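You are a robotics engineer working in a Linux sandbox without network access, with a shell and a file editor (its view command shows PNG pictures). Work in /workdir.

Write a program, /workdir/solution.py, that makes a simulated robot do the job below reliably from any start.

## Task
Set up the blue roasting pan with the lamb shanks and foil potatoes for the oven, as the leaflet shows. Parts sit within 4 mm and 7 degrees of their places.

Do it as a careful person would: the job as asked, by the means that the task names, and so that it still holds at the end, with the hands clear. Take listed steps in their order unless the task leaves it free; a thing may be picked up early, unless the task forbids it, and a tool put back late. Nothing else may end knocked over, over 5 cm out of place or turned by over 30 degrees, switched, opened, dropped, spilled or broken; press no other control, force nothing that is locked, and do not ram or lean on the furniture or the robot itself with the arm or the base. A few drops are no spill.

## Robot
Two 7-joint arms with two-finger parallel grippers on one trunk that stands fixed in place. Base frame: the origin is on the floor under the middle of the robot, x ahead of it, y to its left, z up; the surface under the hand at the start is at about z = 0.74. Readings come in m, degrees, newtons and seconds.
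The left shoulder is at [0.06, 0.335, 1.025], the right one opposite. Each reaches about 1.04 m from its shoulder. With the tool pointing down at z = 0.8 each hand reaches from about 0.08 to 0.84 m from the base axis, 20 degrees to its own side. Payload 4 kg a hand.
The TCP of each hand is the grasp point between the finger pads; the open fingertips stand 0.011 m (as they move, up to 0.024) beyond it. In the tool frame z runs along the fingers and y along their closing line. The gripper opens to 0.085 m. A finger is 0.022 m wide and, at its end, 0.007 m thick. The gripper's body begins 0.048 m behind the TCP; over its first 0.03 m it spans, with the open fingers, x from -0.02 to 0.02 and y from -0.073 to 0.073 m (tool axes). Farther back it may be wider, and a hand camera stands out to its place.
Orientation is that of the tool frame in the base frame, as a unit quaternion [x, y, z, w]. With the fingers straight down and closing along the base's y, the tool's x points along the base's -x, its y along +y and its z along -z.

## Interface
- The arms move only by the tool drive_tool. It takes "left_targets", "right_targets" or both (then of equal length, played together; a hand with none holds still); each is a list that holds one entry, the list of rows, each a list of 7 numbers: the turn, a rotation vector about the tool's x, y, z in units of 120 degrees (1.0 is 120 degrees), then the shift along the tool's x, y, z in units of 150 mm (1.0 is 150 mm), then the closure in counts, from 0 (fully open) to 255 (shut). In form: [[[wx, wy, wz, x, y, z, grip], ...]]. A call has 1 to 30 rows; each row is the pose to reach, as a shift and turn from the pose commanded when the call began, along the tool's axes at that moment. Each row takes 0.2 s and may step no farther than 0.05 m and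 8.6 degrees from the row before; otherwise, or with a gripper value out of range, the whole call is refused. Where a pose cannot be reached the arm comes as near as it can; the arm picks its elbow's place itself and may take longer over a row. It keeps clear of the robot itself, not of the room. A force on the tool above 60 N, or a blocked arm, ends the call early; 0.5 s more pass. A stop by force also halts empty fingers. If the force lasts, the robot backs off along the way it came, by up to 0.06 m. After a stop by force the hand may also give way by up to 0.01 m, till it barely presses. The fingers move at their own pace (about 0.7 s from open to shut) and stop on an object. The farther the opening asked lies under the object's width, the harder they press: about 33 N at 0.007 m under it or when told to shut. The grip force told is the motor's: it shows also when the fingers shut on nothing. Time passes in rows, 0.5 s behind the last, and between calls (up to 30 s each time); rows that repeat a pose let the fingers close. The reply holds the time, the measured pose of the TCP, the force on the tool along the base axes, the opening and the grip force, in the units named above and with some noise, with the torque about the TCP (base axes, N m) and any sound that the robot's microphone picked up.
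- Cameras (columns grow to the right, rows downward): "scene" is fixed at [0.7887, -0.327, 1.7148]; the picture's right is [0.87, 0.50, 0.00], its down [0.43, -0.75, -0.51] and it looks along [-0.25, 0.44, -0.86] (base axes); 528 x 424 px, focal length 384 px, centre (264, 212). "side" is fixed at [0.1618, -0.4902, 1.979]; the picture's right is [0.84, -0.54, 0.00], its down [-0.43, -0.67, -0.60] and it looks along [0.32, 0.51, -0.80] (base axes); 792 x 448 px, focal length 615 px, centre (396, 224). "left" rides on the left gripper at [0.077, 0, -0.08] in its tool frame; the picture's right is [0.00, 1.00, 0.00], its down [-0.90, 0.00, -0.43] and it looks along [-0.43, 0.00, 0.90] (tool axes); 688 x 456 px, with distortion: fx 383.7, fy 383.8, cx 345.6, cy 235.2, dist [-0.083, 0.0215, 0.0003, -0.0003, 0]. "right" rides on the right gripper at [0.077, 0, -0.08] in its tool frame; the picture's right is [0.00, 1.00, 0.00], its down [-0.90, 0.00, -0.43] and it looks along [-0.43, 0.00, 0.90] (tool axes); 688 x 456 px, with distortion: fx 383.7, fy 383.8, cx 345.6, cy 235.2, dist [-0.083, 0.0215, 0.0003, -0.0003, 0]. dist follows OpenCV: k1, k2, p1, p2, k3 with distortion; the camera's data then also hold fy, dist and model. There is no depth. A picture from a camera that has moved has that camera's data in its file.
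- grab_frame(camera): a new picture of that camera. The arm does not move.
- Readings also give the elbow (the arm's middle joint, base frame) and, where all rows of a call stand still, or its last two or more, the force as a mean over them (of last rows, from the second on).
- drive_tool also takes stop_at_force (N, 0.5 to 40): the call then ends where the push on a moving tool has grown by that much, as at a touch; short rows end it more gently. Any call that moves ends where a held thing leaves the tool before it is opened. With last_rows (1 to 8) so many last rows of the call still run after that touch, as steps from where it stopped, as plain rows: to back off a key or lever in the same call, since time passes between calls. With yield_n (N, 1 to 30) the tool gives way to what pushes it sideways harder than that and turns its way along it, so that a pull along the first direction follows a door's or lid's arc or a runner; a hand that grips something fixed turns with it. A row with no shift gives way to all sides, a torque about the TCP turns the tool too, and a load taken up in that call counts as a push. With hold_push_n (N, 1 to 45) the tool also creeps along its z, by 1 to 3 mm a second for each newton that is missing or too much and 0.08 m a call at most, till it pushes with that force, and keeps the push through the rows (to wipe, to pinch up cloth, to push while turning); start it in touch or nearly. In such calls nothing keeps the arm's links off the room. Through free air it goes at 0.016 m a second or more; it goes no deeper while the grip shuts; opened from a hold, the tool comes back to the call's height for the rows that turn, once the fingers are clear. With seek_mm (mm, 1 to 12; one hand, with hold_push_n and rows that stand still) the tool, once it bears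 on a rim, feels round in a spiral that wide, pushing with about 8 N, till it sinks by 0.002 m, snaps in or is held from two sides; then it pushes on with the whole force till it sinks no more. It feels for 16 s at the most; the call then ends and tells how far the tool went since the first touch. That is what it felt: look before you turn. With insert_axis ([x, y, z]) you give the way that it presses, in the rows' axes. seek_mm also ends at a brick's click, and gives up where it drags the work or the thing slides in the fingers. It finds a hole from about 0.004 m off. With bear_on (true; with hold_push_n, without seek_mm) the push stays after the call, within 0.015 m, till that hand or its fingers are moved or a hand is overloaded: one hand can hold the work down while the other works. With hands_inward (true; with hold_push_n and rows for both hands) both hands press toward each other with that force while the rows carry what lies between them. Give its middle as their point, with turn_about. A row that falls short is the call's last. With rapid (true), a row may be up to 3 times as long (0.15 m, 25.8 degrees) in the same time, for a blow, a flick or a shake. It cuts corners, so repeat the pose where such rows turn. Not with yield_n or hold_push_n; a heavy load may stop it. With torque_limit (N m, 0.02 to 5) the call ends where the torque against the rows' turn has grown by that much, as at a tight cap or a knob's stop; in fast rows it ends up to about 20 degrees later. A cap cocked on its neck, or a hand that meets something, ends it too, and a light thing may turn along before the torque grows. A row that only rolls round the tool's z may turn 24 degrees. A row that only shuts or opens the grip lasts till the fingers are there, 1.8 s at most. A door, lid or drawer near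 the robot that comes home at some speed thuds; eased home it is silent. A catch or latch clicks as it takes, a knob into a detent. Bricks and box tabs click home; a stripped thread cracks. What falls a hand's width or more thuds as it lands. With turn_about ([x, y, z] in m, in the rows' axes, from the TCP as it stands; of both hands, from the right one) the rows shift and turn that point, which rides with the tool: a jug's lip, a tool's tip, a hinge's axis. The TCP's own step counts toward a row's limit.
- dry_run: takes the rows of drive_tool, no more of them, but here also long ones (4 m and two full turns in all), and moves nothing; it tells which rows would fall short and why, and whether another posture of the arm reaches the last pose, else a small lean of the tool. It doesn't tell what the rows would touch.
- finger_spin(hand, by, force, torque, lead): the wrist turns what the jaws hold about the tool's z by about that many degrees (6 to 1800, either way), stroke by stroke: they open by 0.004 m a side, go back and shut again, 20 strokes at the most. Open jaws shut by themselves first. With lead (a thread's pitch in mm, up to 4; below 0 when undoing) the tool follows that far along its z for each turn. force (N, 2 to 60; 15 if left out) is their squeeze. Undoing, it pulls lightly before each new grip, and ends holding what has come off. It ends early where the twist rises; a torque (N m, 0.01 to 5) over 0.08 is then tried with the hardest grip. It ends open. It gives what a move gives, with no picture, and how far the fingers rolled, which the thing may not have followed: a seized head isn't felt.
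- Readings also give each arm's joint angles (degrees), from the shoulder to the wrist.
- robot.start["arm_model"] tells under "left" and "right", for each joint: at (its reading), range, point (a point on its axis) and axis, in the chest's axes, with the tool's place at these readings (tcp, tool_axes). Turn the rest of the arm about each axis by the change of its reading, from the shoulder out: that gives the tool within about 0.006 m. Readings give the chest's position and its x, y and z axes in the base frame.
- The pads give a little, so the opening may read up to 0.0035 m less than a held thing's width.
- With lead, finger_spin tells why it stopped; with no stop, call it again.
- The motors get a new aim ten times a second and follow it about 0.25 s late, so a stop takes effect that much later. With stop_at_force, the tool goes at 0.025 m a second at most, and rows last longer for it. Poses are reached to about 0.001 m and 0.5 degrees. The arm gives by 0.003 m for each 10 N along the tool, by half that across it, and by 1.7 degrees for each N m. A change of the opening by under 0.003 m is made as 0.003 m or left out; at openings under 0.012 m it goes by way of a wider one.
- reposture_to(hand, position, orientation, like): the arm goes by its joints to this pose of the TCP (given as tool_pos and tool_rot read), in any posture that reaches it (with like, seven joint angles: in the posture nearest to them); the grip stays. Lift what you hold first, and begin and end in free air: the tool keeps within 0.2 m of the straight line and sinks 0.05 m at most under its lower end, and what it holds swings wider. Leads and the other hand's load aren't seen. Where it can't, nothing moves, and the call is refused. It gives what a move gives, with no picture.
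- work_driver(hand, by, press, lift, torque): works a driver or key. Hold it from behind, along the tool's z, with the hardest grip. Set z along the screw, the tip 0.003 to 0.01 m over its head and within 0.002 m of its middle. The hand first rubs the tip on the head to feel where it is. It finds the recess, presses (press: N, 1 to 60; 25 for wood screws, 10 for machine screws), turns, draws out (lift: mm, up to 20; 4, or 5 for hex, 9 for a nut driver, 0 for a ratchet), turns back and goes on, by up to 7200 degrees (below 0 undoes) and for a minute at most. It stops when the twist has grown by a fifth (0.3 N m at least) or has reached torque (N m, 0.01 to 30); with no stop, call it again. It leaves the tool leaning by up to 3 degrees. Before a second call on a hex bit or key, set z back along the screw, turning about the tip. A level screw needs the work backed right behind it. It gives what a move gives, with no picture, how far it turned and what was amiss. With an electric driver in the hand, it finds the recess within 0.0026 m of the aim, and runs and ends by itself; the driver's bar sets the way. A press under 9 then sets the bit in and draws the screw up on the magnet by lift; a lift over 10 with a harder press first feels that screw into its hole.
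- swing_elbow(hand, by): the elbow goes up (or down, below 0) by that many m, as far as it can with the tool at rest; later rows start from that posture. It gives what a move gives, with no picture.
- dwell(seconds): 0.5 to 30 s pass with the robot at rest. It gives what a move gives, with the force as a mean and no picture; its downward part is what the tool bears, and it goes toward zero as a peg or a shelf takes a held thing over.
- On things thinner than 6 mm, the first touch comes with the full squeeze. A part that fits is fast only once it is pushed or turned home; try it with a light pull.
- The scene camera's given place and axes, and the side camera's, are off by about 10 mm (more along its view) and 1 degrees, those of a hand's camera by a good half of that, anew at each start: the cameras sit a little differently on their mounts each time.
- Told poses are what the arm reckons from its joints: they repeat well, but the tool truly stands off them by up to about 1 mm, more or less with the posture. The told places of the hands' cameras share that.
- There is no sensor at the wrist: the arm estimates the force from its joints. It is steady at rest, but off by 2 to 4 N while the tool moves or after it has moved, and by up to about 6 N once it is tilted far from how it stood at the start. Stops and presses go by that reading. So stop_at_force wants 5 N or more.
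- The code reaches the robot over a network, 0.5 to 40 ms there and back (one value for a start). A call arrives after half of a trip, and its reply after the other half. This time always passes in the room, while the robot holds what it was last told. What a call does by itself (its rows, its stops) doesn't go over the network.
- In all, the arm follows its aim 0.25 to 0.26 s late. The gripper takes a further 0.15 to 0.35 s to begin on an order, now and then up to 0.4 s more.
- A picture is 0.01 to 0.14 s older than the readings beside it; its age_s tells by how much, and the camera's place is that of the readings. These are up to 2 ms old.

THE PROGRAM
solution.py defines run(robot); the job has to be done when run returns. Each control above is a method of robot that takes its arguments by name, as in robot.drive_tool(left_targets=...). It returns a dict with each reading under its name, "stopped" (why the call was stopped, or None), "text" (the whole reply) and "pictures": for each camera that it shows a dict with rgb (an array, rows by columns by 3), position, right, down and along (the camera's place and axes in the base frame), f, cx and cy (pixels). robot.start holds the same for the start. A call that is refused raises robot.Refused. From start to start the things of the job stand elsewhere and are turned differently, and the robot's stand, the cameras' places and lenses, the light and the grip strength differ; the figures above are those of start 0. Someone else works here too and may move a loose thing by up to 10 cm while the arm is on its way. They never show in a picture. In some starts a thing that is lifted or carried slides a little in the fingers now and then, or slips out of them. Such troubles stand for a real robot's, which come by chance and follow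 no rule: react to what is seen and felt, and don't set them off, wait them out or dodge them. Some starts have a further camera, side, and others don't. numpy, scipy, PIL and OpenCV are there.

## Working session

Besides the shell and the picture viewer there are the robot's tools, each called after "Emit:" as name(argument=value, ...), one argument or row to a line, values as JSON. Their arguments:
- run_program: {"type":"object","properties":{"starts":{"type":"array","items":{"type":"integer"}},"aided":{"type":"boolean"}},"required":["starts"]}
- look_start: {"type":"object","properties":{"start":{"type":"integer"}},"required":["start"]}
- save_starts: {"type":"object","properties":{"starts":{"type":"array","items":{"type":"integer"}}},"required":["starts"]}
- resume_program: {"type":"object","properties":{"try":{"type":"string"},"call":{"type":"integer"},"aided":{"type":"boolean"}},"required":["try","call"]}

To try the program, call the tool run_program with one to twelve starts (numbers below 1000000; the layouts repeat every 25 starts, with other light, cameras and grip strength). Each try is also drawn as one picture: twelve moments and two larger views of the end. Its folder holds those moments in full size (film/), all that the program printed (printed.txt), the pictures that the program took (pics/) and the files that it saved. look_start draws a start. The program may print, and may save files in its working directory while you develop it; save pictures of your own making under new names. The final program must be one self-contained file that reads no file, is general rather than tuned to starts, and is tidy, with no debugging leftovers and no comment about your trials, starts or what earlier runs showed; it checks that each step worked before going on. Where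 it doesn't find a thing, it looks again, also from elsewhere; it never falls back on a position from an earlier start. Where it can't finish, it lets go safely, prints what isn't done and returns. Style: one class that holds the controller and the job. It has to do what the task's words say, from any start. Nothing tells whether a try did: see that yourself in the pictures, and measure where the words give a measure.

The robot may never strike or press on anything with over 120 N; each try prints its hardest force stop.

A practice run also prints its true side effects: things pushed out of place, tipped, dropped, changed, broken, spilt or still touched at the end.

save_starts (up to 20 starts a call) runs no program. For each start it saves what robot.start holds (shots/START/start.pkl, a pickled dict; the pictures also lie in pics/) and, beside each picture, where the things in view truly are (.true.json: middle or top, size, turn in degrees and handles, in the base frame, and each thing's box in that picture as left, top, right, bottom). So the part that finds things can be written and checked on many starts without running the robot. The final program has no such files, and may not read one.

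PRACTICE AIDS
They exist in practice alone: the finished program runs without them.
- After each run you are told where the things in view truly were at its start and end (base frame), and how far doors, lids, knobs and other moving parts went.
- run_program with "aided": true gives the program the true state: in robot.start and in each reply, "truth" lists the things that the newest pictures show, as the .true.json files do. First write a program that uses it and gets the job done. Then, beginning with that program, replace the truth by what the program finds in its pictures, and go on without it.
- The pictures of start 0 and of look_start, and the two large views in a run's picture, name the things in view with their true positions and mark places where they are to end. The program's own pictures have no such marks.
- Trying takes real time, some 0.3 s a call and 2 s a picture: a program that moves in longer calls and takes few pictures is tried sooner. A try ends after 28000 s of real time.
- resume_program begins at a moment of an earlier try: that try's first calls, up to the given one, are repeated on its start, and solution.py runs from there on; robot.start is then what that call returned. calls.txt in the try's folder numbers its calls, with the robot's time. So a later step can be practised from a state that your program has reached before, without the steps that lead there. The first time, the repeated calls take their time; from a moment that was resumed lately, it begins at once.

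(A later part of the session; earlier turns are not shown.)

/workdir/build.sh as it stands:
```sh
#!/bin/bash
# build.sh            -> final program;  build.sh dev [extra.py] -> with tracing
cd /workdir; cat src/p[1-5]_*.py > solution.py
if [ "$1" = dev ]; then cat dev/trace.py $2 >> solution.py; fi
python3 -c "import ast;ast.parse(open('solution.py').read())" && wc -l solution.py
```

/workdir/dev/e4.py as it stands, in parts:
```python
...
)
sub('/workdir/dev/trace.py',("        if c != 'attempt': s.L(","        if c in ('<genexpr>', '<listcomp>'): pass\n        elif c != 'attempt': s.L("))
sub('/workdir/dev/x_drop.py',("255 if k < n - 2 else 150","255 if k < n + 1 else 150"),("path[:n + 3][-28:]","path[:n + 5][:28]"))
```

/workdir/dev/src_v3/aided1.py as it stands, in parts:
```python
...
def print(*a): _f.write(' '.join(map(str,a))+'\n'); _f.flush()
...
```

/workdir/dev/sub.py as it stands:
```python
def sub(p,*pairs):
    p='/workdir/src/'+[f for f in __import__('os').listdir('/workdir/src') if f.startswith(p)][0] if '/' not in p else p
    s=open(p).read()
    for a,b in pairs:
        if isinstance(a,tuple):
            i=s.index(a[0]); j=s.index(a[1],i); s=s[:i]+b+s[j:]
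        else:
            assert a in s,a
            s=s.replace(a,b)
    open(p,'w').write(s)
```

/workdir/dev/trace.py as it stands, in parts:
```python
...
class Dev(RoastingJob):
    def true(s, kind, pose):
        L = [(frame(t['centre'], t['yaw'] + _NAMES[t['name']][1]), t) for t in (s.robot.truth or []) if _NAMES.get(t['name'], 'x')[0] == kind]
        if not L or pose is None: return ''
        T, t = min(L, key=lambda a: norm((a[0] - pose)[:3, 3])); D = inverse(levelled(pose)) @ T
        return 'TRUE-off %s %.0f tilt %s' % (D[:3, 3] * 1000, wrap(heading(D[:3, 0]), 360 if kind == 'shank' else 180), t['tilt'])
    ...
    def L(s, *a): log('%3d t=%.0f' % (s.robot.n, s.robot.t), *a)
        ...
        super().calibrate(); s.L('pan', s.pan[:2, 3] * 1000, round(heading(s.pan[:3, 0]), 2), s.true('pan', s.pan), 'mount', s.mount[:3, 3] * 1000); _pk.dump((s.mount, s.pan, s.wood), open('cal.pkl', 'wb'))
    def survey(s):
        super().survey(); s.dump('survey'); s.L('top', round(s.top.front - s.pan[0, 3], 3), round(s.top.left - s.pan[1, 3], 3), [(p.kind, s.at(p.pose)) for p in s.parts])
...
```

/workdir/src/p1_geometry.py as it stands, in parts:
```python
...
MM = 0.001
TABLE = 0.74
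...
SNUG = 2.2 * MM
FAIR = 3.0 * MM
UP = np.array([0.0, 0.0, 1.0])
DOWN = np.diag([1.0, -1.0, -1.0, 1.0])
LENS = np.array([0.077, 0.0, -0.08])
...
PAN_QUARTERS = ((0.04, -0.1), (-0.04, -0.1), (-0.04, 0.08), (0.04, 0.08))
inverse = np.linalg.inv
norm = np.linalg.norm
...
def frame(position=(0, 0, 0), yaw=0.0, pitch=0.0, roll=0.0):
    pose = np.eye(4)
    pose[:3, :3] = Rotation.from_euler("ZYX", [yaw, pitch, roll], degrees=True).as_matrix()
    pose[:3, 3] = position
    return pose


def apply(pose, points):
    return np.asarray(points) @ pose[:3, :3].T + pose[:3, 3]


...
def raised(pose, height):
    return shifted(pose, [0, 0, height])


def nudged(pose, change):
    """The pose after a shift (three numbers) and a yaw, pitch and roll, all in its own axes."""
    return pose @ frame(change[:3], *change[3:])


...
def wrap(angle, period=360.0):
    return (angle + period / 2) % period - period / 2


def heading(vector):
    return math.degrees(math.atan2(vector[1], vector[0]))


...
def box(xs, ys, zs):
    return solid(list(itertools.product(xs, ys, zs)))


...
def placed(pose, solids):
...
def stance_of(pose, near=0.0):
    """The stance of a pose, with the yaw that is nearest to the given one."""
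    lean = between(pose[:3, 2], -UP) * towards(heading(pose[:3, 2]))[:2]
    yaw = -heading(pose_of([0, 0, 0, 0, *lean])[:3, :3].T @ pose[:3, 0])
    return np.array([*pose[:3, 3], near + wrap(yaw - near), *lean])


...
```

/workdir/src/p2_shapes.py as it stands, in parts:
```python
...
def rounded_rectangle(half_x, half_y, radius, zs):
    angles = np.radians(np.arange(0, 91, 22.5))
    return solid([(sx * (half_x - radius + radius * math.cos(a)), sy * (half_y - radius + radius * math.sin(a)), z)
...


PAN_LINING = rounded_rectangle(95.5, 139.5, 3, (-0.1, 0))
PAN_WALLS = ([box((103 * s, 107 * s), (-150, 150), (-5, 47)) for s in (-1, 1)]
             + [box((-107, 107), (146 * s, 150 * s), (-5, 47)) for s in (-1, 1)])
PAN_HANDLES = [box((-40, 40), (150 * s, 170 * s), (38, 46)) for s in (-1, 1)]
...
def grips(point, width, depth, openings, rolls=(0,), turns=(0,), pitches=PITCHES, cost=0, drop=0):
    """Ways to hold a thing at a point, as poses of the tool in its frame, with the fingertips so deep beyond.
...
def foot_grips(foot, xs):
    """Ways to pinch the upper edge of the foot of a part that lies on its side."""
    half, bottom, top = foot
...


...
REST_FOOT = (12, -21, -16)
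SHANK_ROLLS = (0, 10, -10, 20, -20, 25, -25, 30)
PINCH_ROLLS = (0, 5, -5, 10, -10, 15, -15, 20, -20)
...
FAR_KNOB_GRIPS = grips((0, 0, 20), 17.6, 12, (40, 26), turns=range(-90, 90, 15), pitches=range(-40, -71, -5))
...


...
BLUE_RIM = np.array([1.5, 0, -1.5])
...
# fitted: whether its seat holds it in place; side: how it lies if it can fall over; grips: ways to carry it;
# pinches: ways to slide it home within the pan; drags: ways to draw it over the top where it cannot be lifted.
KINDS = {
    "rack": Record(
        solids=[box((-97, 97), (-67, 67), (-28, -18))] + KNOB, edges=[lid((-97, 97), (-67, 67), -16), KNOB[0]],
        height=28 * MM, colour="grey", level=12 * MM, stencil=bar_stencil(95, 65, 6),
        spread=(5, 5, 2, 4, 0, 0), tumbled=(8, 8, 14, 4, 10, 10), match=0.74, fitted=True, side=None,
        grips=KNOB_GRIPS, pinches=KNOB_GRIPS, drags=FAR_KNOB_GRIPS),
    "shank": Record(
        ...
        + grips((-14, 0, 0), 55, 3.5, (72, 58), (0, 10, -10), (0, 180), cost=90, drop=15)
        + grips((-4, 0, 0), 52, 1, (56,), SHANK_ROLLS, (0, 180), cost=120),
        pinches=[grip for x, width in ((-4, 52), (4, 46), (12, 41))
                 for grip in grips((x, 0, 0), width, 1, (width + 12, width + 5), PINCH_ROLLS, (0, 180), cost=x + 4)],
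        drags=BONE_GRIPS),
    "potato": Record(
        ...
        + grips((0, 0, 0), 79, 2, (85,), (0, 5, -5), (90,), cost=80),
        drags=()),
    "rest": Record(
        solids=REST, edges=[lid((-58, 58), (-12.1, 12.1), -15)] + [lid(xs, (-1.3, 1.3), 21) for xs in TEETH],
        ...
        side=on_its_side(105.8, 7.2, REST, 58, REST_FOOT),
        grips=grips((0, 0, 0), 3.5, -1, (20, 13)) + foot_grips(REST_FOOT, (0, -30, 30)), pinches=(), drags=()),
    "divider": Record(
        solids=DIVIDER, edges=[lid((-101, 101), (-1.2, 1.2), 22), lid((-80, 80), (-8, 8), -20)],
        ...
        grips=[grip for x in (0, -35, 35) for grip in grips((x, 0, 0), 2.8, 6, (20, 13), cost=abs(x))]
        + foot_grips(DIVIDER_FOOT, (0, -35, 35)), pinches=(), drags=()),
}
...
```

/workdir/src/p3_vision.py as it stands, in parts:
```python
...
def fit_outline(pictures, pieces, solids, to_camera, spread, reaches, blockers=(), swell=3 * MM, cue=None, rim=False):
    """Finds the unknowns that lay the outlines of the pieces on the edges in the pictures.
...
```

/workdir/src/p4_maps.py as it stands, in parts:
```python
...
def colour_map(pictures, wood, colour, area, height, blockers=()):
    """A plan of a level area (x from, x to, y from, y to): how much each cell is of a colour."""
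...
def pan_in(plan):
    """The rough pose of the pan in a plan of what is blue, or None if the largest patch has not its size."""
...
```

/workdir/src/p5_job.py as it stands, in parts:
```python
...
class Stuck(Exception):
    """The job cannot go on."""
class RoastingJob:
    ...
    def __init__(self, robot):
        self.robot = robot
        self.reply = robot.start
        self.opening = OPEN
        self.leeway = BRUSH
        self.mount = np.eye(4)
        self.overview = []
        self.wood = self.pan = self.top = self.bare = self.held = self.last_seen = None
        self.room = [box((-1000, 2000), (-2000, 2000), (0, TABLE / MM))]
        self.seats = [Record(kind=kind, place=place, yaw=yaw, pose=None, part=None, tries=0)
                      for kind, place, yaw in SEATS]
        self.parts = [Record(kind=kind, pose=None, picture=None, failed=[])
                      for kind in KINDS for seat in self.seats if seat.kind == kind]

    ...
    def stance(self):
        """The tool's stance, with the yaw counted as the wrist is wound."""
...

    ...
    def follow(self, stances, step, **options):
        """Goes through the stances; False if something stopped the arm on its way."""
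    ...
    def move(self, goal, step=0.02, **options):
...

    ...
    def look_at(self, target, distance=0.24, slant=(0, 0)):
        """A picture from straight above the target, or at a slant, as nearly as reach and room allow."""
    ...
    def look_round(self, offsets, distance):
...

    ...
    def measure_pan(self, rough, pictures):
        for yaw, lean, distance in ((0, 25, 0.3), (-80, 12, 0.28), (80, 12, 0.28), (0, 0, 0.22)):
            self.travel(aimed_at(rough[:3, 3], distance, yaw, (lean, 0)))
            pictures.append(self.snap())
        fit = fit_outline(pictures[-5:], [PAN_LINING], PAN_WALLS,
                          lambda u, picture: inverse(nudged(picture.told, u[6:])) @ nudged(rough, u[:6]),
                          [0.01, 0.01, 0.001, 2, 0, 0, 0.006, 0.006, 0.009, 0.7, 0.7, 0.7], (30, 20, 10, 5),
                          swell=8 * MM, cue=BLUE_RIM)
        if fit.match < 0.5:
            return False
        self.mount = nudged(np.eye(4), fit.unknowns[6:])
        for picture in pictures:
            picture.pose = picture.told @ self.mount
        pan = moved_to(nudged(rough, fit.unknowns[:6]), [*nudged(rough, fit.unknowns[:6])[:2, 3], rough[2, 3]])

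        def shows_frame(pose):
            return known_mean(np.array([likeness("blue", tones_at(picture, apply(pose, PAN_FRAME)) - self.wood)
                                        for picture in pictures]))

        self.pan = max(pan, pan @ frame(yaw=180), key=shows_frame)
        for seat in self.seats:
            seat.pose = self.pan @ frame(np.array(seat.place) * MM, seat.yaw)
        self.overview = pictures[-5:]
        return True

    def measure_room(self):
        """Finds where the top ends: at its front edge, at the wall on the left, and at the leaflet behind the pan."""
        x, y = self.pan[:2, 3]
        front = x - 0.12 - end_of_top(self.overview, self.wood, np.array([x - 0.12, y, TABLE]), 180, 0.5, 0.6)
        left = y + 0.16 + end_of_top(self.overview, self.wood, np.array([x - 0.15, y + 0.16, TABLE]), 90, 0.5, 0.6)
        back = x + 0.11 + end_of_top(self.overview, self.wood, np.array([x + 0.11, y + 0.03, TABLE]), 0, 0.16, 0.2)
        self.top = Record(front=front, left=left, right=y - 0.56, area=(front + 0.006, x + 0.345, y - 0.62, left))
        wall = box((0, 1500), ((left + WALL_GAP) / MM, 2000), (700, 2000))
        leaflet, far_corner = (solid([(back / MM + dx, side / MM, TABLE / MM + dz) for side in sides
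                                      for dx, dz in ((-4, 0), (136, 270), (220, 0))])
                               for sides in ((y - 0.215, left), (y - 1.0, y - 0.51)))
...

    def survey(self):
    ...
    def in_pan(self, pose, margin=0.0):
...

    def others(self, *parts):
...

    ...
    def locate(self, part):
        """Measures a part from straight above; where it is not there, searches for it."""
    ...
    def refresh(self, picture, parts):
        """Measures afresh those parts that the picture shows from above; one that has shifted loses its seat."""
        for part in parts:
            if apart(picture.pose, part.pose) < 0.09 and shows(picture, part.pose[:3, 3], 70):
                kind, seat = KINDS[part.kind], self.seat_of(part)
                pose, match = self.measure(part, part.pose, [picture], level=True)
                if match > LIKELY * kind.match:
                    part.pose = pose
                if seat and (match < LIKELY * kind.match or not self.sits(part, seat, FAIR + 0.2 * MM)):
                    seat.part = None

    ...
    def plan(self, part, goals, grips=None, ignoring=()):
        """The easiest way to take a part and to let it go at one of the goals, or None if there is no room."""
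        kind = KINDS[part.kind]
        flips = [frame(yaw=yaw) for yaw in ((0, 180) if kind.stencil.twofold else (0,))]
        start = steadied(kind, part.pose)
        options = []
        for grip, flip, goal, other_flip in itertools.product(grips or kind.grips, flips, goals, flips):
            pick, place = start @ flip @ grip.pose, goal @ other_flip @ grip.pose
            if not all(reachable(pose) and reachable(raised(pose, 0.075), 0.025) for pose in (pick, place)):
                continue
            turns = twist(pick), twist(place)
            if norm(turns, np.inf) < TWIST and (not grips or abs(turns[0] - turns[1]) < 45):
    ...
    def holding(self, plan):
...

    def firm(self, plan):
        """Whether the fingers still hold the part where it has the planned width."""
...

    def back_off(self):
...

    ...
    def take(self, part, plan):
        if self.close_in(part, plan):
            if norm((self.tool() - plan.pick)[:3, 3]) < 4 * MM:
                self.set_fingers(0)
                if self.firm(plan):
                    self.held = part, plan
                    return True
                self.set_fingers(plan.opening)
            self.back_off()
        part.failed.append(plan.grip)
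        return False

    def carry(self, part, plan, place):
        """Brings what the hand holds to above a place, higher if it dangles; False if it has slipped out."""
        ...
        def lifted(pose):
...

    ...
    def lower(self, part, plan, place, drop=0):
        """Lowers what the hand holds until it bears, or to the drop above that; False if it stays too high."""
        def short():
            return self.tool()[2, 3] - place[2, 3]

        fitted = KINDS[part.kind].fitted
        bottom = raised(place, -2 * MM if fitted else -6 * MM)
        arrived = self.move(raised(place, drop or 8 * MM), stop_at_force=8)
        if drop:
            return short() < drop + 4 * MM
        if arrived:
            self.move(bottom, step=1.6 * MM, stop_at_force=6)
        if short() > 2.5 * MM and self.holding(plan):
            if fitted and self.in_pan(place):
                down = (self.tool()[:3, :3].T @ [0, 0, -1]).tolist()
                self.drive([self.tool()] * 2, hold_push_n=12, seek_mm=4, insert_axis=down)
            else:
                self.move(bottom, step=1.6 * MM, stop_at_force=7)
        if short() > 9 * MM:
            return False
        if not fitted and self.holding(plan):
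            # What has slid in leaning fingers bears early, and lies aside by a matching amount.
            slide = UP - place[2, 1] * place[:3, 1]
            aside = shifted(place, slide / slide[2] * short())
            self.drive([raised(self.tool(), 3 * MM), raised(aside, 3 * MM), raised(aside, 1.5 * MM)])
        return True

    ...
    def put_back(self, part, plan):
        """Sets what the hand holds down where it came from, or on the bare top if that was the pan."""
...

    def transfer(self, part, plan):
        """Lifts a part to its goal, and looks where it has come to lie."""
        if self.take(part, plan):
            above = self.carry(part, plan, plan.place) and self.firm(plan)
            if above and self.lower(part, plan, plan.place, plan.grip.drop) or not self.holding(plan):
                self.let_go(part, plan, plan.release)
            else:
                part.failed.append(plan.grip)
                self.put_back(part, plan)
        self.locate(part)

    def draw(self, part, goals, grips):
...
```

View /workdir/view/a.png

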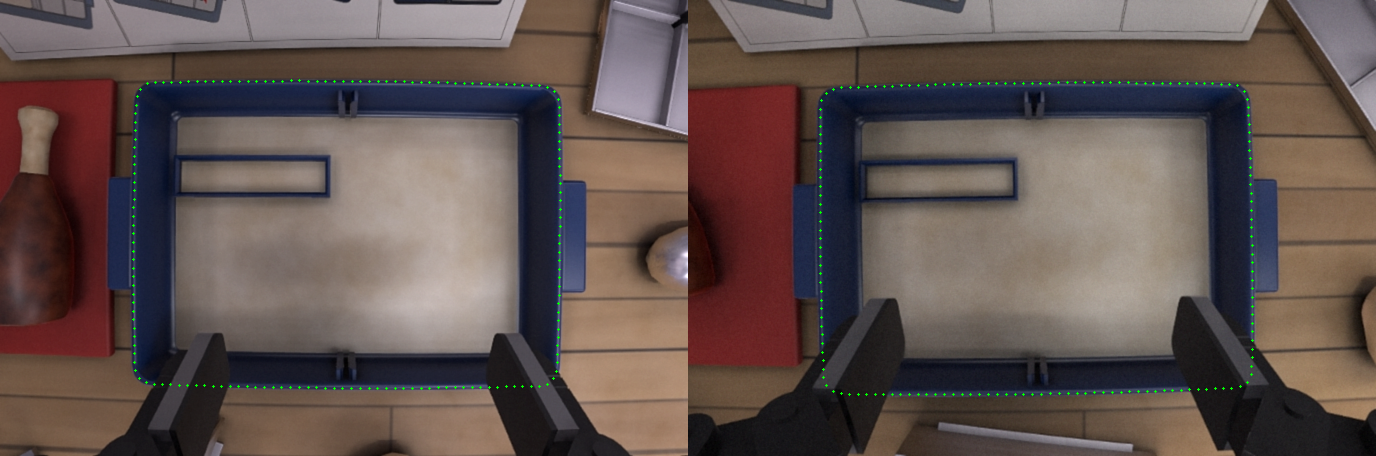

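```bash
cd /workdir/dev; cp -r ../src src_v4; python3 - <<'EOF'
from sub import sub
sub('p2',
("PAN_WALLS = ([box(","PAN_RIM = rounded_rectangle(107, 150, 12, (46.9, 47))\nPAN_WALLS = ([box("),
("""BONE_GRIPS = grips((41, 0, 0), 20, 7, (34, 26), (0, 20, -20, 30, -30, 40, -40), (0, 180), (0, -15, 15, -30, 30))
""",""),
("""        + grips((-4, 0, 0), 52, 1, (56,), SHANK_ROLLS, (0, 180), cost=120),""",
"""        + grips((-4, 0, 0), 52, 1, (56,), SHANK_ROLLS, (0, 180), cost=120)
        + grips((41, 0, 0), 18.5, 7, (34, 26), (0, 20, -20, 30, -30, 40, -40), (0, 180), (0, -15, 15), cost=110),"""),
("drags=BONE_GRIPS)","drags=(), entry=())"),
("drags=FAR_KNOB_GRIPS)","drags=FAR_KNOB_GRIPS, entry=())"),
("        drags=()),\n    \"rest\"","        drags=(), entry=()),\n    \"rest\""),
("        grips=grips((0, 0, 0), 3.5, -1, (20, 13)) + foot_grips(REST_FOOT, (0, -30, 30)), pinches=(), drags=()),",
 "        grips=grips((0, 0, 0), 3.5, -1, (20, 13)) + foot_grips(REST_FOOT, (0, -30, 30)),\n        pinches=(), drags=(), entry=()),"),
("(0, -35, 35)), pinches=(), drags=()),","(0, -35, 35)), pinches=(), drags=(), entry=END_FIRST),"),
("SHANK_ROLLS = (","""# The divider is only just shorter than the pan is wide. Its near end dips in first and is drawn against the
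# wall, and then the far end follows: shifts of the near bottom corner from its place (mm), and tilts.
END_FIRST = [frame(np.array([x - 101, 0, z - 22]) * MM, pitch=pitch) @ frame([0.101, 0, 0.022])
             for x, z, pitch in ((2.5, 54, -4), (2.5, 41, -4), (-1.6, 41, -4), (-1.6, 40, 0), (0, 36, 0))]
SHANK_ROLLS = ("""),
("drags: ways to draw it over the top where it cannot be lifted.","drags: ways to draw it over the top where it cannot be lifted;\n# entry: poses, taken from its seat, through which it goes into the pan."),
)
sub('p5',
("        self.room = [box((-1000, 2000), (-2000, 2000), (0, TABLE / MM))]\n","        self.room = self.fixtures = [box((-1000, 2000), (-2000, 2000), (0, TABLE / MM))]\n"),
("""        self.pan = max(pan, pan @ frame(yaw=180), key=shows_frame)
        for seat in self.seats:
            seat.pose = self.pan @ frame(np.array(seat.place) * MM, seat.yaw)
        self.overview = pictures[-5:]
        return True
""","""        self.set_pan(max(pan, pan @ frame(yaw=180), key=shows_frame))
        self.overview = pictures[-5:]
        return True

    def set_pan(self, pose):
        self.pan = pose
        self.room = self.fixtures + placed(pose, PAN_WALLS + PAN_HANDLES)
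        for seat in self.seats:
            seat.pose = pose @ frame(np.array(seat.place) * MM, seat.yaw)

    def measure_rim(self, guess):
        \"\"\"The pan's pose near a guess, from a look at its rim, or None if it is not there.\"\"\"
        fit = fit_outline([self.look_at(guess[:3, 3], 0.3)], [PAN_RIM], [PAN_RIM],
                          lambda u, picture: inverse(picture.pose) @ nudged(guess, u),
                          [0.01, 0.01, 0.002, 3, 0, 0], (40, 20, 10, 5), swell=8 * MM, cue=-BLUE_RIM)
        return nudged(guess, fit.unknowns * [1, 1, 0, 1, 0, 0]) if fit.match > 0.45 else None

    def track_pan(self):
        \"\"\"Checks where the pan stands. If it has slid, its seats and all that lies in it have gone along.\"\"\"
        pan = self.measure_rim(self.pan)
        if pan is None:
            pictures = self.look_round(PAN_QUARTERS, 0.4)
            rough = pan_in(colour_map(pictures, self.wood, "blue", self.top.area, TABLE + 0.045))
            if rough is not None:
                pan = self.measure_rim(min(rough, rough @ frame(yaw=180), key=lambda pose: norm(pose - self.pan)))
        if pan is None:
            raise Stuck("the pan is not to be seen")
        if norm(apply(pan, PAN_RIM.corners) - apply(self.pan, PAN_RIM.corners), axis=1).max() > SLID:
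            for part in self.others():
                if self.in_pan(part.pose):
                    part.pose = pan @ inverse(self.pan) @ part.pose
            self.set_pan(pan)
"""),
("        self.room[1:] = placed(self.pan, PAN_WALLS + PAN_HANDLES) + [wall, leaflet, far_corner]\n",
 "        self.fixtures[1:] = [wall, leaflet, far_corner]\n        self.set_pan(self.pan)\n"),
("""        arrived = self.move(raised(place, drop or 8 * MM), stop_at_force=8)
""","""        if kind.entry and self.in_pan(place):
            way = [plan.goal @ step @ inverse(plan.goal) @ place for step in kind.entry]
            self.follow([stance_of(pose, self.stance()[3]) for pose in way], 4 * MM, stop_at_force=12)
        arrived = self.move(raised(place, drop or 8 * MM), stop_at_force=8)
"""),
("""        fitted = KINDS[part.kind].fitted
        bottom = raised(place, -2 * MM if fitted else -6 * MM)""","""        kind = KINDS[part.kind]
        bottom = raised(place, -2 * MM if kind.fitted else -6 * MM)"""),
("""            if fitted and self.in_pan(place):
                down =""","""            if not (kind.fitted and self.in_pan(place)):
                self.move(bottom, step=1.6 * MM, stop_at_force=7)
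            elif short() < 9 * MM:
                down ="""),
("""insert_axis=down)
            else:
                self.move(bottom, step=1.6 * MM, stop_at_force=7)
""","insert_axis=down)\n"),
("if not fitted and self.holding(plan):","if not kind.fitted and self.holding(plan):"),
("""                self.put_back(part, plan)
        self.locate(part)
""","""                self.put_back(part, plan)
        self.check(part)
"""),
("""plan.release)
        self.locate(part)
""","""plan.release)
        self.check(part)
"""),
("""            self.back_off()
        self.locate(part)
""","""            self.back_off()
        self.check(part)
"""),
("""    def transfer(self, part, plan):""","""    def check(self, part):
        \"\"\"Looks what has come of handling a part.\"\"\"
        self.track_pan()
        self.locate(part)

    def transfer(self, part, plan):"""),
("""loses its seat.\"\"\"
        for y in""","""loses its seat.\"\"\"
        self.track_pan()
        for y in"""),
)
sub('p1',("FAIR = 3.0 * MM\n","FAIR = 3.0 * MM\nSLID = 0.8 * MM\n"))
sub('/workdir/dev/trace.py',("    def survey(s):","""    def measure_rim(s, guess):
        r = super().measure_rim(guess); s.L('    rim', None if r is None else (r - guess)[:2, 3] * 1000, '' if r is None else '%.2f' % wrap(heading(r[:3, 0]) - heading(guess[:3, 0])), s.true('pan', r)); return r
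    def track_pan(s):
        old = s.pan; super().track_pan()
        if s.pan is not old: s.L('PAN-SLID', (s.pan - old)[:2, 3] * 1000, '%.2f' % wrap(heading(s.pan[:3, 0]) - heading(old[:3, 0])), s.true('pan', s.pan))
    def survey(s):"""))
EOF
cat odd.sh; sed -i 's/b=J.plan(p,\[shifted.*$//' t_plan.py; python3 - <<'EOF'
from lib import *
for s in END_FIRST: print(s[:3,3]*1000, apply(s,[[-.101,0,-.022],[.101,0,-.022]]).ravel()*1000+[0,0,22,0,0,22])
EOF
OMP_NUM_THREADS=1 timeout 300 python3 t_plan.py 9 16 12 6
```

```text
#!/bin/bash
# only the unusual events
for r in "$@"; do echo "#### $r"; /workdir/dev/show.sh $r 120 | grep "SLIP\|BLOCK\|NOT-\|MAKE\|PUSHED\|FINAL\|END\|try [2-9]\|try 1[01]\| ! \|tumbled\|STAND-UP [TF]\|DROP\|None\|Error" ; done
[ 0.72  0.   60.99] [-98.5    0.    54.   103.01   0.    68.09]
[ 0.72  0.   47.99] [-98.5    0.    41.   103.01   0.    55.09]
[-3.38  0.   47.99] [-102.6     0.     41.     98.91    0.     55.09]
[-1.6  0.  40. ] [-102.6    0.    40.    99.4    0.    40. ]
[ 0.  0. 36.] [-101.    0.   36.  101.    0.   36.]
9 !shank wall 15 yaw 178 | aside d0 c167 x41 w18 o26 r34 (0,-30) yaw 88 | then d15 c122 x-24 w56 o74 r60 (0,0) 8s
16 !shank wall 16 yaw 0 | aside d0 c169 x41 w18 o26 r34 (15,29) yaw 0 | then d15 c121 x-24 w56 o74 r60 (0,0) 7s
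12 !shank wall 38 yaw 177 | aside d0 c36 x-24 w56 o74 r74 (0,-25) yaw 87 | then d15 c122 x-24 w56 o74 r60 (0,0) 6s
6 !shank wall 196 yaw -152 | aside d0 c9 x-24 w56 o74 r74 (0,0) yaw -62 | then d0 c72 x-24 w56 o74 r74 (10,29) | !shank wall 63 yaw -174 | aside d0 c17 x-24 w56 o74 r74 (0,-10) yaw -84 | then d15 c125 x-24 w56 o74 r60 (0,0) | pot d0 c139 x0 w51 o68 r54 (0,-20) 8s
```

```bash
cd /workdir/dev; python3 - <<'EOF'
from sub import sub
sub('p5',
(("        if kind.entry and self.in_pan(place):","        arrived = self.move(raised(place, drop"),""),
("""            above = self.carry(part, plan, plan.place) and self.firm(plan)
""","""            above = self.carry(part, plan, plan.place) and self.firm(plan)
            if above and KINDS[part.kind].entry and self.in_pan(plan.goal):
                way = [plan.goal @ step @ inverse(plan.goal) @ plan.place for step in KINDS[part.kind].entry]
                self.slide_through(way, stop_at_force=12)
"""),
("            self.follow([stance_of(pose, self.stance()[3]) for pose in way], 4 * MM, stop_at_force=20)\n","            self.slide_through(way, stop_at_force=20)\n"),
("    def set_fingers(self, opening):","""    def slide_through(self, poses, **options):
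        self.follow([stance_of(pose, self.stance()[3]) for pose in poses], 4 * MM, **options)

    def set_fingers(self, opening):"""),
)
EOF
sed -i 's/grep "SLIP/grep "PAN-SLID\\|SLIP/' odd.sh; cat show.sh; cd ..; ./build.sh dev
```

```text
#!/bin/bash
# show.sh run [width]  : condensed log
grep -v "genexpr\|close_in\|refresh\| take [a-z0-9]* [12] \|heard\|! .*stopped in row.*changed\|^ *[0-9]* t=[0-9]* top\| see [a-z0-9]* \(9\|15\) " /workdir/runs/$1/dev.txt | sed 's/TRUE-off/T/; s/ t=[0-9]*//; s/  */ /g; s/\[ /[/g; s/ \]/]/g; s/(left hand)//; s/; the commanded.*//' | cut -c1-${2:-120}
1613 solution.py
```

Emit:
run_program(
  starts=[316,416,409,422,424,119,323,213],
  aided=true,
)

```text
start 316: the program ran to its end; ended at 391 s after 226 calls; force stops 0; side effects: none; picture: runs/031_start316/film.png
truly, at the start (base frame, m): pan divider middle [0.438, 0.314, 0.762], turned -177.0 degrees; bone rest middle [0.498, 0.614, 0.761], turned 78.0 degrees; potato rack middle [0.895, 0.05, 0.768], turned 94.0 degrees; lamb shank middle [0.754, 0.755, 0.77], turned 0.0 degrees; lamb shank middle [0.415, 0.477, 0.769], turned -6.0 degrees; foil-wrapped potato middle [0.49, 0.152, 0.764], turned -35.0 degrees; foil-wrapped potato middle [0.452, -0.049, 0.764], turned 103.0 degrees; foil-wrapped potato middle [0.61, 0.14, 0.764], turned -158.0 degrees; foil-wrapped potato middle [0.554, -0.012, 0.764], turned 21.0 degrees; flame ring middle [0.58, -0.17, 0.746], turned -90.0 degrees; gas knob middle [0.513, -0.26, 0.752], turned -90.0 degrees; spill dish middle [0.736, -0.163, 0.749], turned -90.0 degrees; gas jet middle [0.515, -0.32, 0.749], turned -90.0 degrees; blue roasting pan middle [0.68, 0.365, 0.766], turned -90.0 degrees; gas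 ring body middle [0.702, -0.375, 0.778], turned -90.0 degrees
truly, at the end (base frame, m): pan divider middle [0.68, 0.365, 0.767], turned -90.0 degrees; bone rest middle [0.726, 0.441, 0.766], turned 90.0 degrees; potato rack middle [0.681, 0.288, 0.773], turned 90.0 degrees; lamb shank middle [0.681, 0.408, 0.774], turned 0.0 degrees; lamb shank middle [0.682, 0.473, 0.774], turned 0.0 degrees; foil-wrapped potato middle [0.727, 0.256, 0.773], turned -2.0 degrees; foil-wrapped potato middle [0.631, 0.321, 0.773], turned 177.0 degrees; foil-wrapped potato middle [0.631, 0.254, 0.773], turned -2.0 degrees; foil-wrapped potato middle [0.729, 0.321, 0.773], turned -2.0 degrees; blue roasting pan middle [0.68, 0.365, 0.766], turned -90.0 degrees; gas jet middle [0.515, -0.32, 0.749], turned -90.0 degrees; flame cap middle [0.508, -0.533, 0.747], turned -90.0 degrees; gas knob middle [0.513, -0.26, 0.752], turned -90.0 degrees
The pan is set up as the leaflet shows.

start 416: the program ran to its end; ended at 343 s after 192 calls; force stops 0; side effects: none; picture: runs/031_start416/film.png
truly, at the start (base frame, m): pan divider middle [0.438, 0.314, 0.762], turned -177.0 degrees; bone rest middle [0.497, 0.614, 0.761], turned 78.0 degrees; potato rack middle [0.895, 0.05, 0.768], turned 94.0 degrees; lamb shank middle [0.753, 0.755, 0.77], turned 0.0 degrees; lamb shank middle [0.415, 0.477, 0.769], turned -6.0 degrees; foil-wrapped potato middle [0.49, 0.152, 0.764], turned -35.0 degrees; foil-wrapped potato middle [0.452, -0.049, 0.764], turned 103.0 degrees; foil-wrapped potato middle [0.61, 0.141, 0.764], turned -158.0 degrees; foil-wrapped potato middle [0.554, -0.012, 0.764], turned 21.0 degrees; flame ring middle [0.58, -0.17, 0.746],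 turned -90.0 degrees; gas knob middle [0.513, -0.26, 0.752], turned -90.0 degrees; blue roasting pan middle [0.68, 0.365, 0.766], turned -90.0 degrees; gas jet middle [0.515, -0.32, 0.749], turned -90.0 degrees
truly, at the end (base frame, m): pan divider middle [0.681, 0.364, 0.767], turned -90.0 degrees; bone rest middle [0.726, 0.442, 0.766], turned 89.0 degrees; potato rack middle [0.681, 0.287, 0.773], turned 90.0 degrees; lamb shank middle [0.799, 0.758, 0.769], turned 4.0 degrees; lamb shank middle [0.68, 0.473, 0.774], turned 0.0 degrees; foil-wrapped potato middle [0.49, 0.152, 0.764], turned -35.0 degrees; foil-wrapped potato middle [0.452, -0.049, 0.764], turned 103.0 degrees; foil-wrapped potato middle [0.61, 0.141, 0.764], turned -158.0 degrees; foil-wrapped potato middle [0.554, -0.012, 0.764], turned 21.0 degrees; inner crown middle [0.513, -0.447, 0.748], turned -90.0 degrees; blue roasting pan middle [0.68, 0.365, 0.766], turned -90.0 degrees; gas jet middle [0.515, -0.32, 0.749], turned -90.0 degrees; flame cap middle [0.508, -0.533, 0.747], turned -90.0 degrees; gas knob middle [0.513, -0.26, 0.752], turned -90.0 degrees
Cannot go on: the shank will not go into its place
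Not done: the shank is not in its place at (0, 43) mm from the pan's middle.
Not done: the potato is not in its place at (48, -110) mm from the pan's middle.
Not done: the potato is not in its place at (-48, -110) mm from the pan's middle.
Not done: the potato is not in its place at (48, -44) mm from the pan's middle.
Not done: the potato is not in its place at (-48, -44) mm from the pan's middle.

start 409: the program ran to its end; ended at 416 s after 249 calls; force stops 0; side effects: none; picture: runs/031_start409/film.png
truly, at the start (base frame, m): pan divider middle [0.454, 0.551, 0.762], turned -156.0 degrees; bone rest middle [0.453, 0.731, 0.761], turned 8.0 degrees; potato rack middle [0.882, 0.186, 0.768], turned -91.0 degrees; lamb shank middle [0.627, 0.856, 0.771], turned 178.0 degrees; lamb shank middle [0.693, 0.701, 0.779], turned -3.0 degrees; foil-wrapped potato middle [0.54, 0.23, 0.764], turned 97.0 degrees; foil-wrapped potato middle [0.479, 0.062, 0.764], turned 170.0 degrees; foil-wrapped potato middle [0.412, 0.383, 0.764], turned 37.0 degrees; foil-wrapped potato middle [0.613, 0.116, 0.764], turned 50.0 degrees; flame ring middle [0.58, -0.07, 0.746], turned -90.0 degrees; gas knob middle [0.513, -0.16, 0.752], turned -90.0 degrees; blue roasting pan middle [0.68, 0.465, 0.766], turned -90.0 degrees; red meat board middle [0.693, 0.746, 0.745], turned -90.0 degrees; gas jet middle [0.515, -0.22, 0.749], turned -90.0 degrees
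truly, at the end (base frame, m): pan divider middle [0.679, 0.466, 0.767], turned 90.0 degrees; bone rest middle [0.726, 0.542, 0.766], turned 91.0 degrees; potato rack middle [0.682, 0.388, 0.773], turned -89.0 degrees; lamb shank middle [0.681, 0.508, 0.774], turned 1.0 degrees; lamb shank middle [0.68, 0.574, 0.774], turned 0.0 degrees; foil-wrapped potato middle [0.634, 0.354, 0.773], turned 2.0 degrees; foil-wrapped potato middle [0.631, 0.421, 0.773], turned 180.0 degrees; foil-wrapped potato middle [0.729, 0.354, 0.773], turned -1.0 degrees; foil-wrapped potato middle [0.729, 0.422, 0.773], turned -2.0 degrees; blue roasting pan middle [0.68, 0.465, 0.766], turned -90.0 degrees
The pan is set up as the leaflet shows.

start 422: the program ran to its end; ended at 408 s after 238 calls; force stops 0; side effects: none; picture: runs/031_start422/film.png
truly, at the start (base frame, m): pan divider middle [0.466, 0.437, 0.762], turned -24.0 degrees; bone rest middle [0.569, 0.795, 0.761], turned -94.0 degrees; potato rack middle [0.916, 0.159, 0.768], turned -163.0 degrees; lamb shank middle [0.741, 0.804, 0.779], turned 4.0 degrees; lamb shank middle [0.462, 0.756, 0.769], turned 129.0 degrees; foil-wrapped potato middle [0.541, 0.277, 0.764], turned 112.0 degrees; foil-wrapped potato middle [0.589, 0.084, 0.764], turned 161.0 degrees; foil-wrapped potato middle [0.761, 0.223, 0.764], turned 26.0 degrees; foil-wrapped potato middle [0.728, 0.094, 0.764], turned 84.0 degrees; blue roasting pan middle [0.73, 0.465, 0.766], turned -90.0 degrees; gas knob middle [0.563, -0.16, 0.752], turned -90.0 degrees; flame ring middle [0.63, -0.07, 0.746], turned -90.0 degrees; gas jet middle [0.565, -0.22, 0.749], turned -90.0 degrees; red meat board middle [0.74, 0.758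, 0.745], turned -90.0 degrees
truly, at the end (base frame, m): pan divider middle [0.73, 0.466, 0.767], turned -90.0 degrees; bone rest middle [0.776, 0.542, 0.766], turned -89.0 degrees; potato rack middle [0.731, 0.387, 0.773], turned -89.0 degrees; lamb shank middle [0.729, 0.573, 0.774], turned 0.0 degrees; lamb shank middle [0.731, 0.508, 0.774], turned 1.0 degrees; foil-wrapped potato middle [0.683, 0.354, 0.773], turned 0.0 degrees; foil-wrapped potato middle [0.778, 0.354, 0.773], turned 179.0 degrees; foil-wrapped potato middle [0.778, 0.422, 0.773], turned -3.0 degrees; foil-wrapped potato middle [0.682, 0.421, 0.773], turned -180.0 degrees; blue roasting pan middle [0.73, 0.465, 0.766], turned -90.0 degrees
The pan is set up as the leaflet shows.

start 424: the program ran to its end; ended at 374 s after 223 calls; force stops 0; side effects: none; picture: runs/031_start424/film.png
truly, at the start (base frame, m): pan divider middle [0.547, 0.325, 0.762], turned 10.0 degrees; bone rest middle [0.429, 0.426, 0.761], turned -159.0 degrees; potato rack middle [0.908, -0.023, 0.768], turned 73.0 degrees; lamb shank middle [0.735, 0.652, 0.779], turned 1.0 degrees; lamb shank middle [0.484, 0.656, 0.769], turned 119.0 degrees; foil-wrapped potato middle [0.662, -0.068, 0.764], turned 146.0 degrees; foil-wrapped potato middle [0.49, 0.01, 0.764], turned -9.0 degrees; foil-wrapped potato middle [0.6, 0.078, 0.764], turned 5.0 degrees; foil-wrapped potato middle [0.439, 0.252, 0.764], turned 152.0 degrees; blue roasting pan middle [0.73, 0.315, 0.766], turned -90.0 degrees
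truly, at the end (base frame, m): pan divider middle [0.731, 0.315, 0.767], turned 90.0 degrees; bone rest middle [0.776, 0.392, 0.766], turned -90.0 degrees; potato rack middle [0.732, 0.237, 0.773], turned 90.0 degrees; lamb shank middle [0.732, 0.423, 0.774], turned 0.0 degrees; lamb shank middle [0.731, 0.359, 0.774], turned 1.0 degrees; foil-wrapped potato middle [0.682, 0.272, 0.773], turned 180.0 degrees; foil-wrapped potato middle [0.78, 0.271, 0.773], turned 0.0 degrees; foil-wrapped potato middle [0.681, 0.204, 0.773], turned 1.0 degrees; foil-wrapped potato middle [0.777, 0.203, 0.773], turned 177.0 degrees; gas jet middle [0.565, -0.37, 0.749], turned -90.0 degrees; inner crown middle [0.563, -0.497, 0.748], turned -90.0 degrees; blue roasting pan middle [0.73, 0.315, 0.766], turned -90.0 degrees; gas knob middle [0.563, -0.31, 0.752], turned -90.0 degrees; flame cap middle [0.558, -0.583, 0.747], turned -90.0 degrees
The pan is set up as the leaflet shows.

start 119: the program ran to its end; ended at 400 s after 239 calls; force stops 0; side effects: none; picture: runs/031_start119/film.png
truly, at the start (base frame, m): pan divider middle [0.41, 0.596, 0.762], turned 8.0 degrees; bone rest middle [0.528, 0.45, 0.761], turned 109.0 degrees; potato rack middle [0.848, 0.116, 0.768], turned 18.0 degrees; lamb shank middle [0.706, 0.758, 0.779], turned 6.0 degrees; lamb shank middle [0.709, 0.666, 0.779], turned -1.0 degrees; foil-wrapped potato middle [0.683, 0.162, 0.764], turned -19.0 degrees; foil-wrapped potato middle [0.483, 0.038, 0.764], turned 2.0 degrees; foil-wrapped potato middle [0.523, 0.163, 0.764], turned 160.0 degrees; foil-wrapped potato middle [0.463, 0.282, 0.764], turned 76.0 degrees; blue roasting pan middle [0.73, 0.415, 0.766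], turned -90.0 degrees; red meat board middle [0.707, 0.712, 0.745], turned -88.0 degrees; flame ring middle [0.63, -0.12, 0.746], turned -90.0 degrees; gas knob middle [0.563, -0.21, 0.752], turned -90.0 degrees
truly, at the end (base frame, m): pan divider middle [0.731, 0.416, 0.767], turned -90.0 degrees; bone rest middle [0.776, 0.492, 0.766], turned -90.0 degrees; potato rack middle [0.731, 0.339, 0.773], turned 90.0 degrees; lamb shank middle [0.729, 0.459, 0.774], turned 0.0 degrees; lamb shank middle [0.73, 0.524, 0.774], turned 0.0 degrees; foil-wrapped potato middle [0.777, 0.372, 0.773], turned -1.0 degrees; foil-wrapped potato middle [0.684, 0.304, 0.772], turned -3.0 degrees; foil-wrapped potato middle [0.778, 0.307, 0.773], turned 176.0 degrees; foil-wrapped potato middle [0.682, 0.371, 0.773], turned -1.0 degrees; blue roasting pan middle [0.73, 0.415, 0.766], turned -90.0 degrees; gas jet middle [0.565, -0.27, 0.749], turned -90.0 degrees; gas knob middle [0.563, -0.21, 0.752], turned -90.0 degrees
The pan is set up as the leaflet shows.

start 323: the program ran to its end; ended at 386 s after 229 calls; force stops 0; side effects: none; picture: runs/031_start323/film.png
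truly, at the start (base frame, m): pan divider middle [0.587, 0.307, 0.762], turned 5.0 degrees; bone rest middle [0.522, 0.391, 0.761], turned 100.0 degrees; potato rack middle [0.87, -0.007, 0.768], turned 90.0 degrees; lamb shank middle [0.509, 0.537, 0.769], turned -177.0 degrees; lamb shank middle [0.682, 0.672, 0.779], turned -5.0 degrees; foil-wrapped potato middle [0.505, 0.227, 0.764], turned 121.0 degrees; foil-wrapped potato middle [0.504, -0.102, 0.764], turned -87.0 degrees; foil-wrapped potato middle [0.685, 0.023, 0.764], turned 163.0 degrees; foil-wrapped potato middle [0.528, 0.021, 0.764], turned 160.0 degrees; blue roasting pan middle [0.73, 0.315, 0.766], turned -90.0 degrees; red meat board middle [0.743, 0.597, 0.745], turned -90.0 degrees; flame ring middle [0.63, -0.22, 0.746], turned -90.0 degrees
truly, at the end (base frame, m): pan divider middle [0.729, 0.316, 0.767], turned 90.0 degrees; bone rest middle [0.776, 0.391, 0.766], turned -90.0 degrees; potato rack middle [0.73, 0.238, 0.773], turned 89.0 degrees; lamb shank middle [0.732, 0.358, 0.774], turned 0.0 degrees; lamb shank middle [0.73, 0.424, 0.774], turned 0.0 degrees; foil-wrapped potato middle [0.778, 0.206, 0.773], turned 180.0 degrees; foil-wrapped potato middle [0.681, 0.272, 0.773], turned -2.0 degrees; foil-wrapped potato middle [0.682, 0.204, 0.773], turned 179.0 degrees; foil-wrapped potato middle [0.778, 0.271, 0.773], turned -179.0 degrees; gas jet middle [0.565, -0.37, 0.749], turned -90.0 degrees; inner crown middle [0.563, -0.497, 0.748], turned -90.0 degrees; blue roasting pan middle [0.73, 0.315, 0.766], turned -90.0 degrees; gas knob middle [0.563, -0.31, 0.752], turned -90.0 degrees; flame cap middle [0.558, -0.583, 0.747], turned -90.0 degrees
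The pan is set up as the leaflet shows.

start 213: the program ran to its end; ended at 348 s after 202 calls; force stops 0; side effects: none; picture: runs/031_start213/film.png
truly, at the start (base frame, m): pan divider middle [0.397, 0.325, 0.762], turned 72.0 degrees; bone rest middle [0.373, 0.599, 0.761], turned 136.0 degrees; potato rack middle [0.88, 0.046, 0.768], turned -88.0 degrees; lamb shank middle [0.669, 0.677, 0.779], turned 2.0 degrees; lamb shank middle [0.697, 0.565, 0.779], turned 0.0 degrees; foil-wrapped potato middle [0.55, 0.078, 0.764], turned -123.0 degrees; foil-wrapped potato middle [0.581, -0.074, 0.764], turned -84.0 degrees; foil-wrapped potato middle [0.44, 0.224, 0.764], turned 37.0 degrees; foil-wrapped potato middle [0.679, -0.076, 0.764], turned 8.0 degrees; flame ring middle [0.58, -0.22, 0.746], turned -90.0 degrees; blue roasting pan middle [0.68, 0.315, 0.766], turned -90.0 degrees; gas knob middle [0.513, -0.31, 0.752], turned -90.0 degrees
truly, at the end (base frame, m): pan divider middle [0.681, 0.314, 0.767], turned 90.0 degrees; bone rest middle [0.725, 0.391, 0.766], turned -90.0 degrees; potato rack middle [0.681, 0.238, 0.773], turned -90.0 degrees; lamb shank middle [0.678, 0.422, 0.774], turned 0.0 degrees; lamb shank middle [0.68, 0.357, 0.774], turned 1.0 degrees; foil-wrapped potato middle [0.633, 0.203, 0.773], turned 179.0 degrees; foil-wrapped potato middle [0.727, 0.272, 0.773], turned -3.0 degrees; foil-wrapped potato middle [0.729, 0.206, 0.773], turned 0.0 degrees; foil-wrapped potato middle [0.632, 0.27, 0.773], turned 0.0 degrees; blue roasting pan middle [0.68, 0.315, 0.766], turned -90.0 degrees; inner crown middle [0.513, -0.497, 0.748], turned -90.0 degrees; flame cap middle [0.508, -0.583,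 0.747], turned -90.0 degrees
The pan is set up as the leaflet shows.
```

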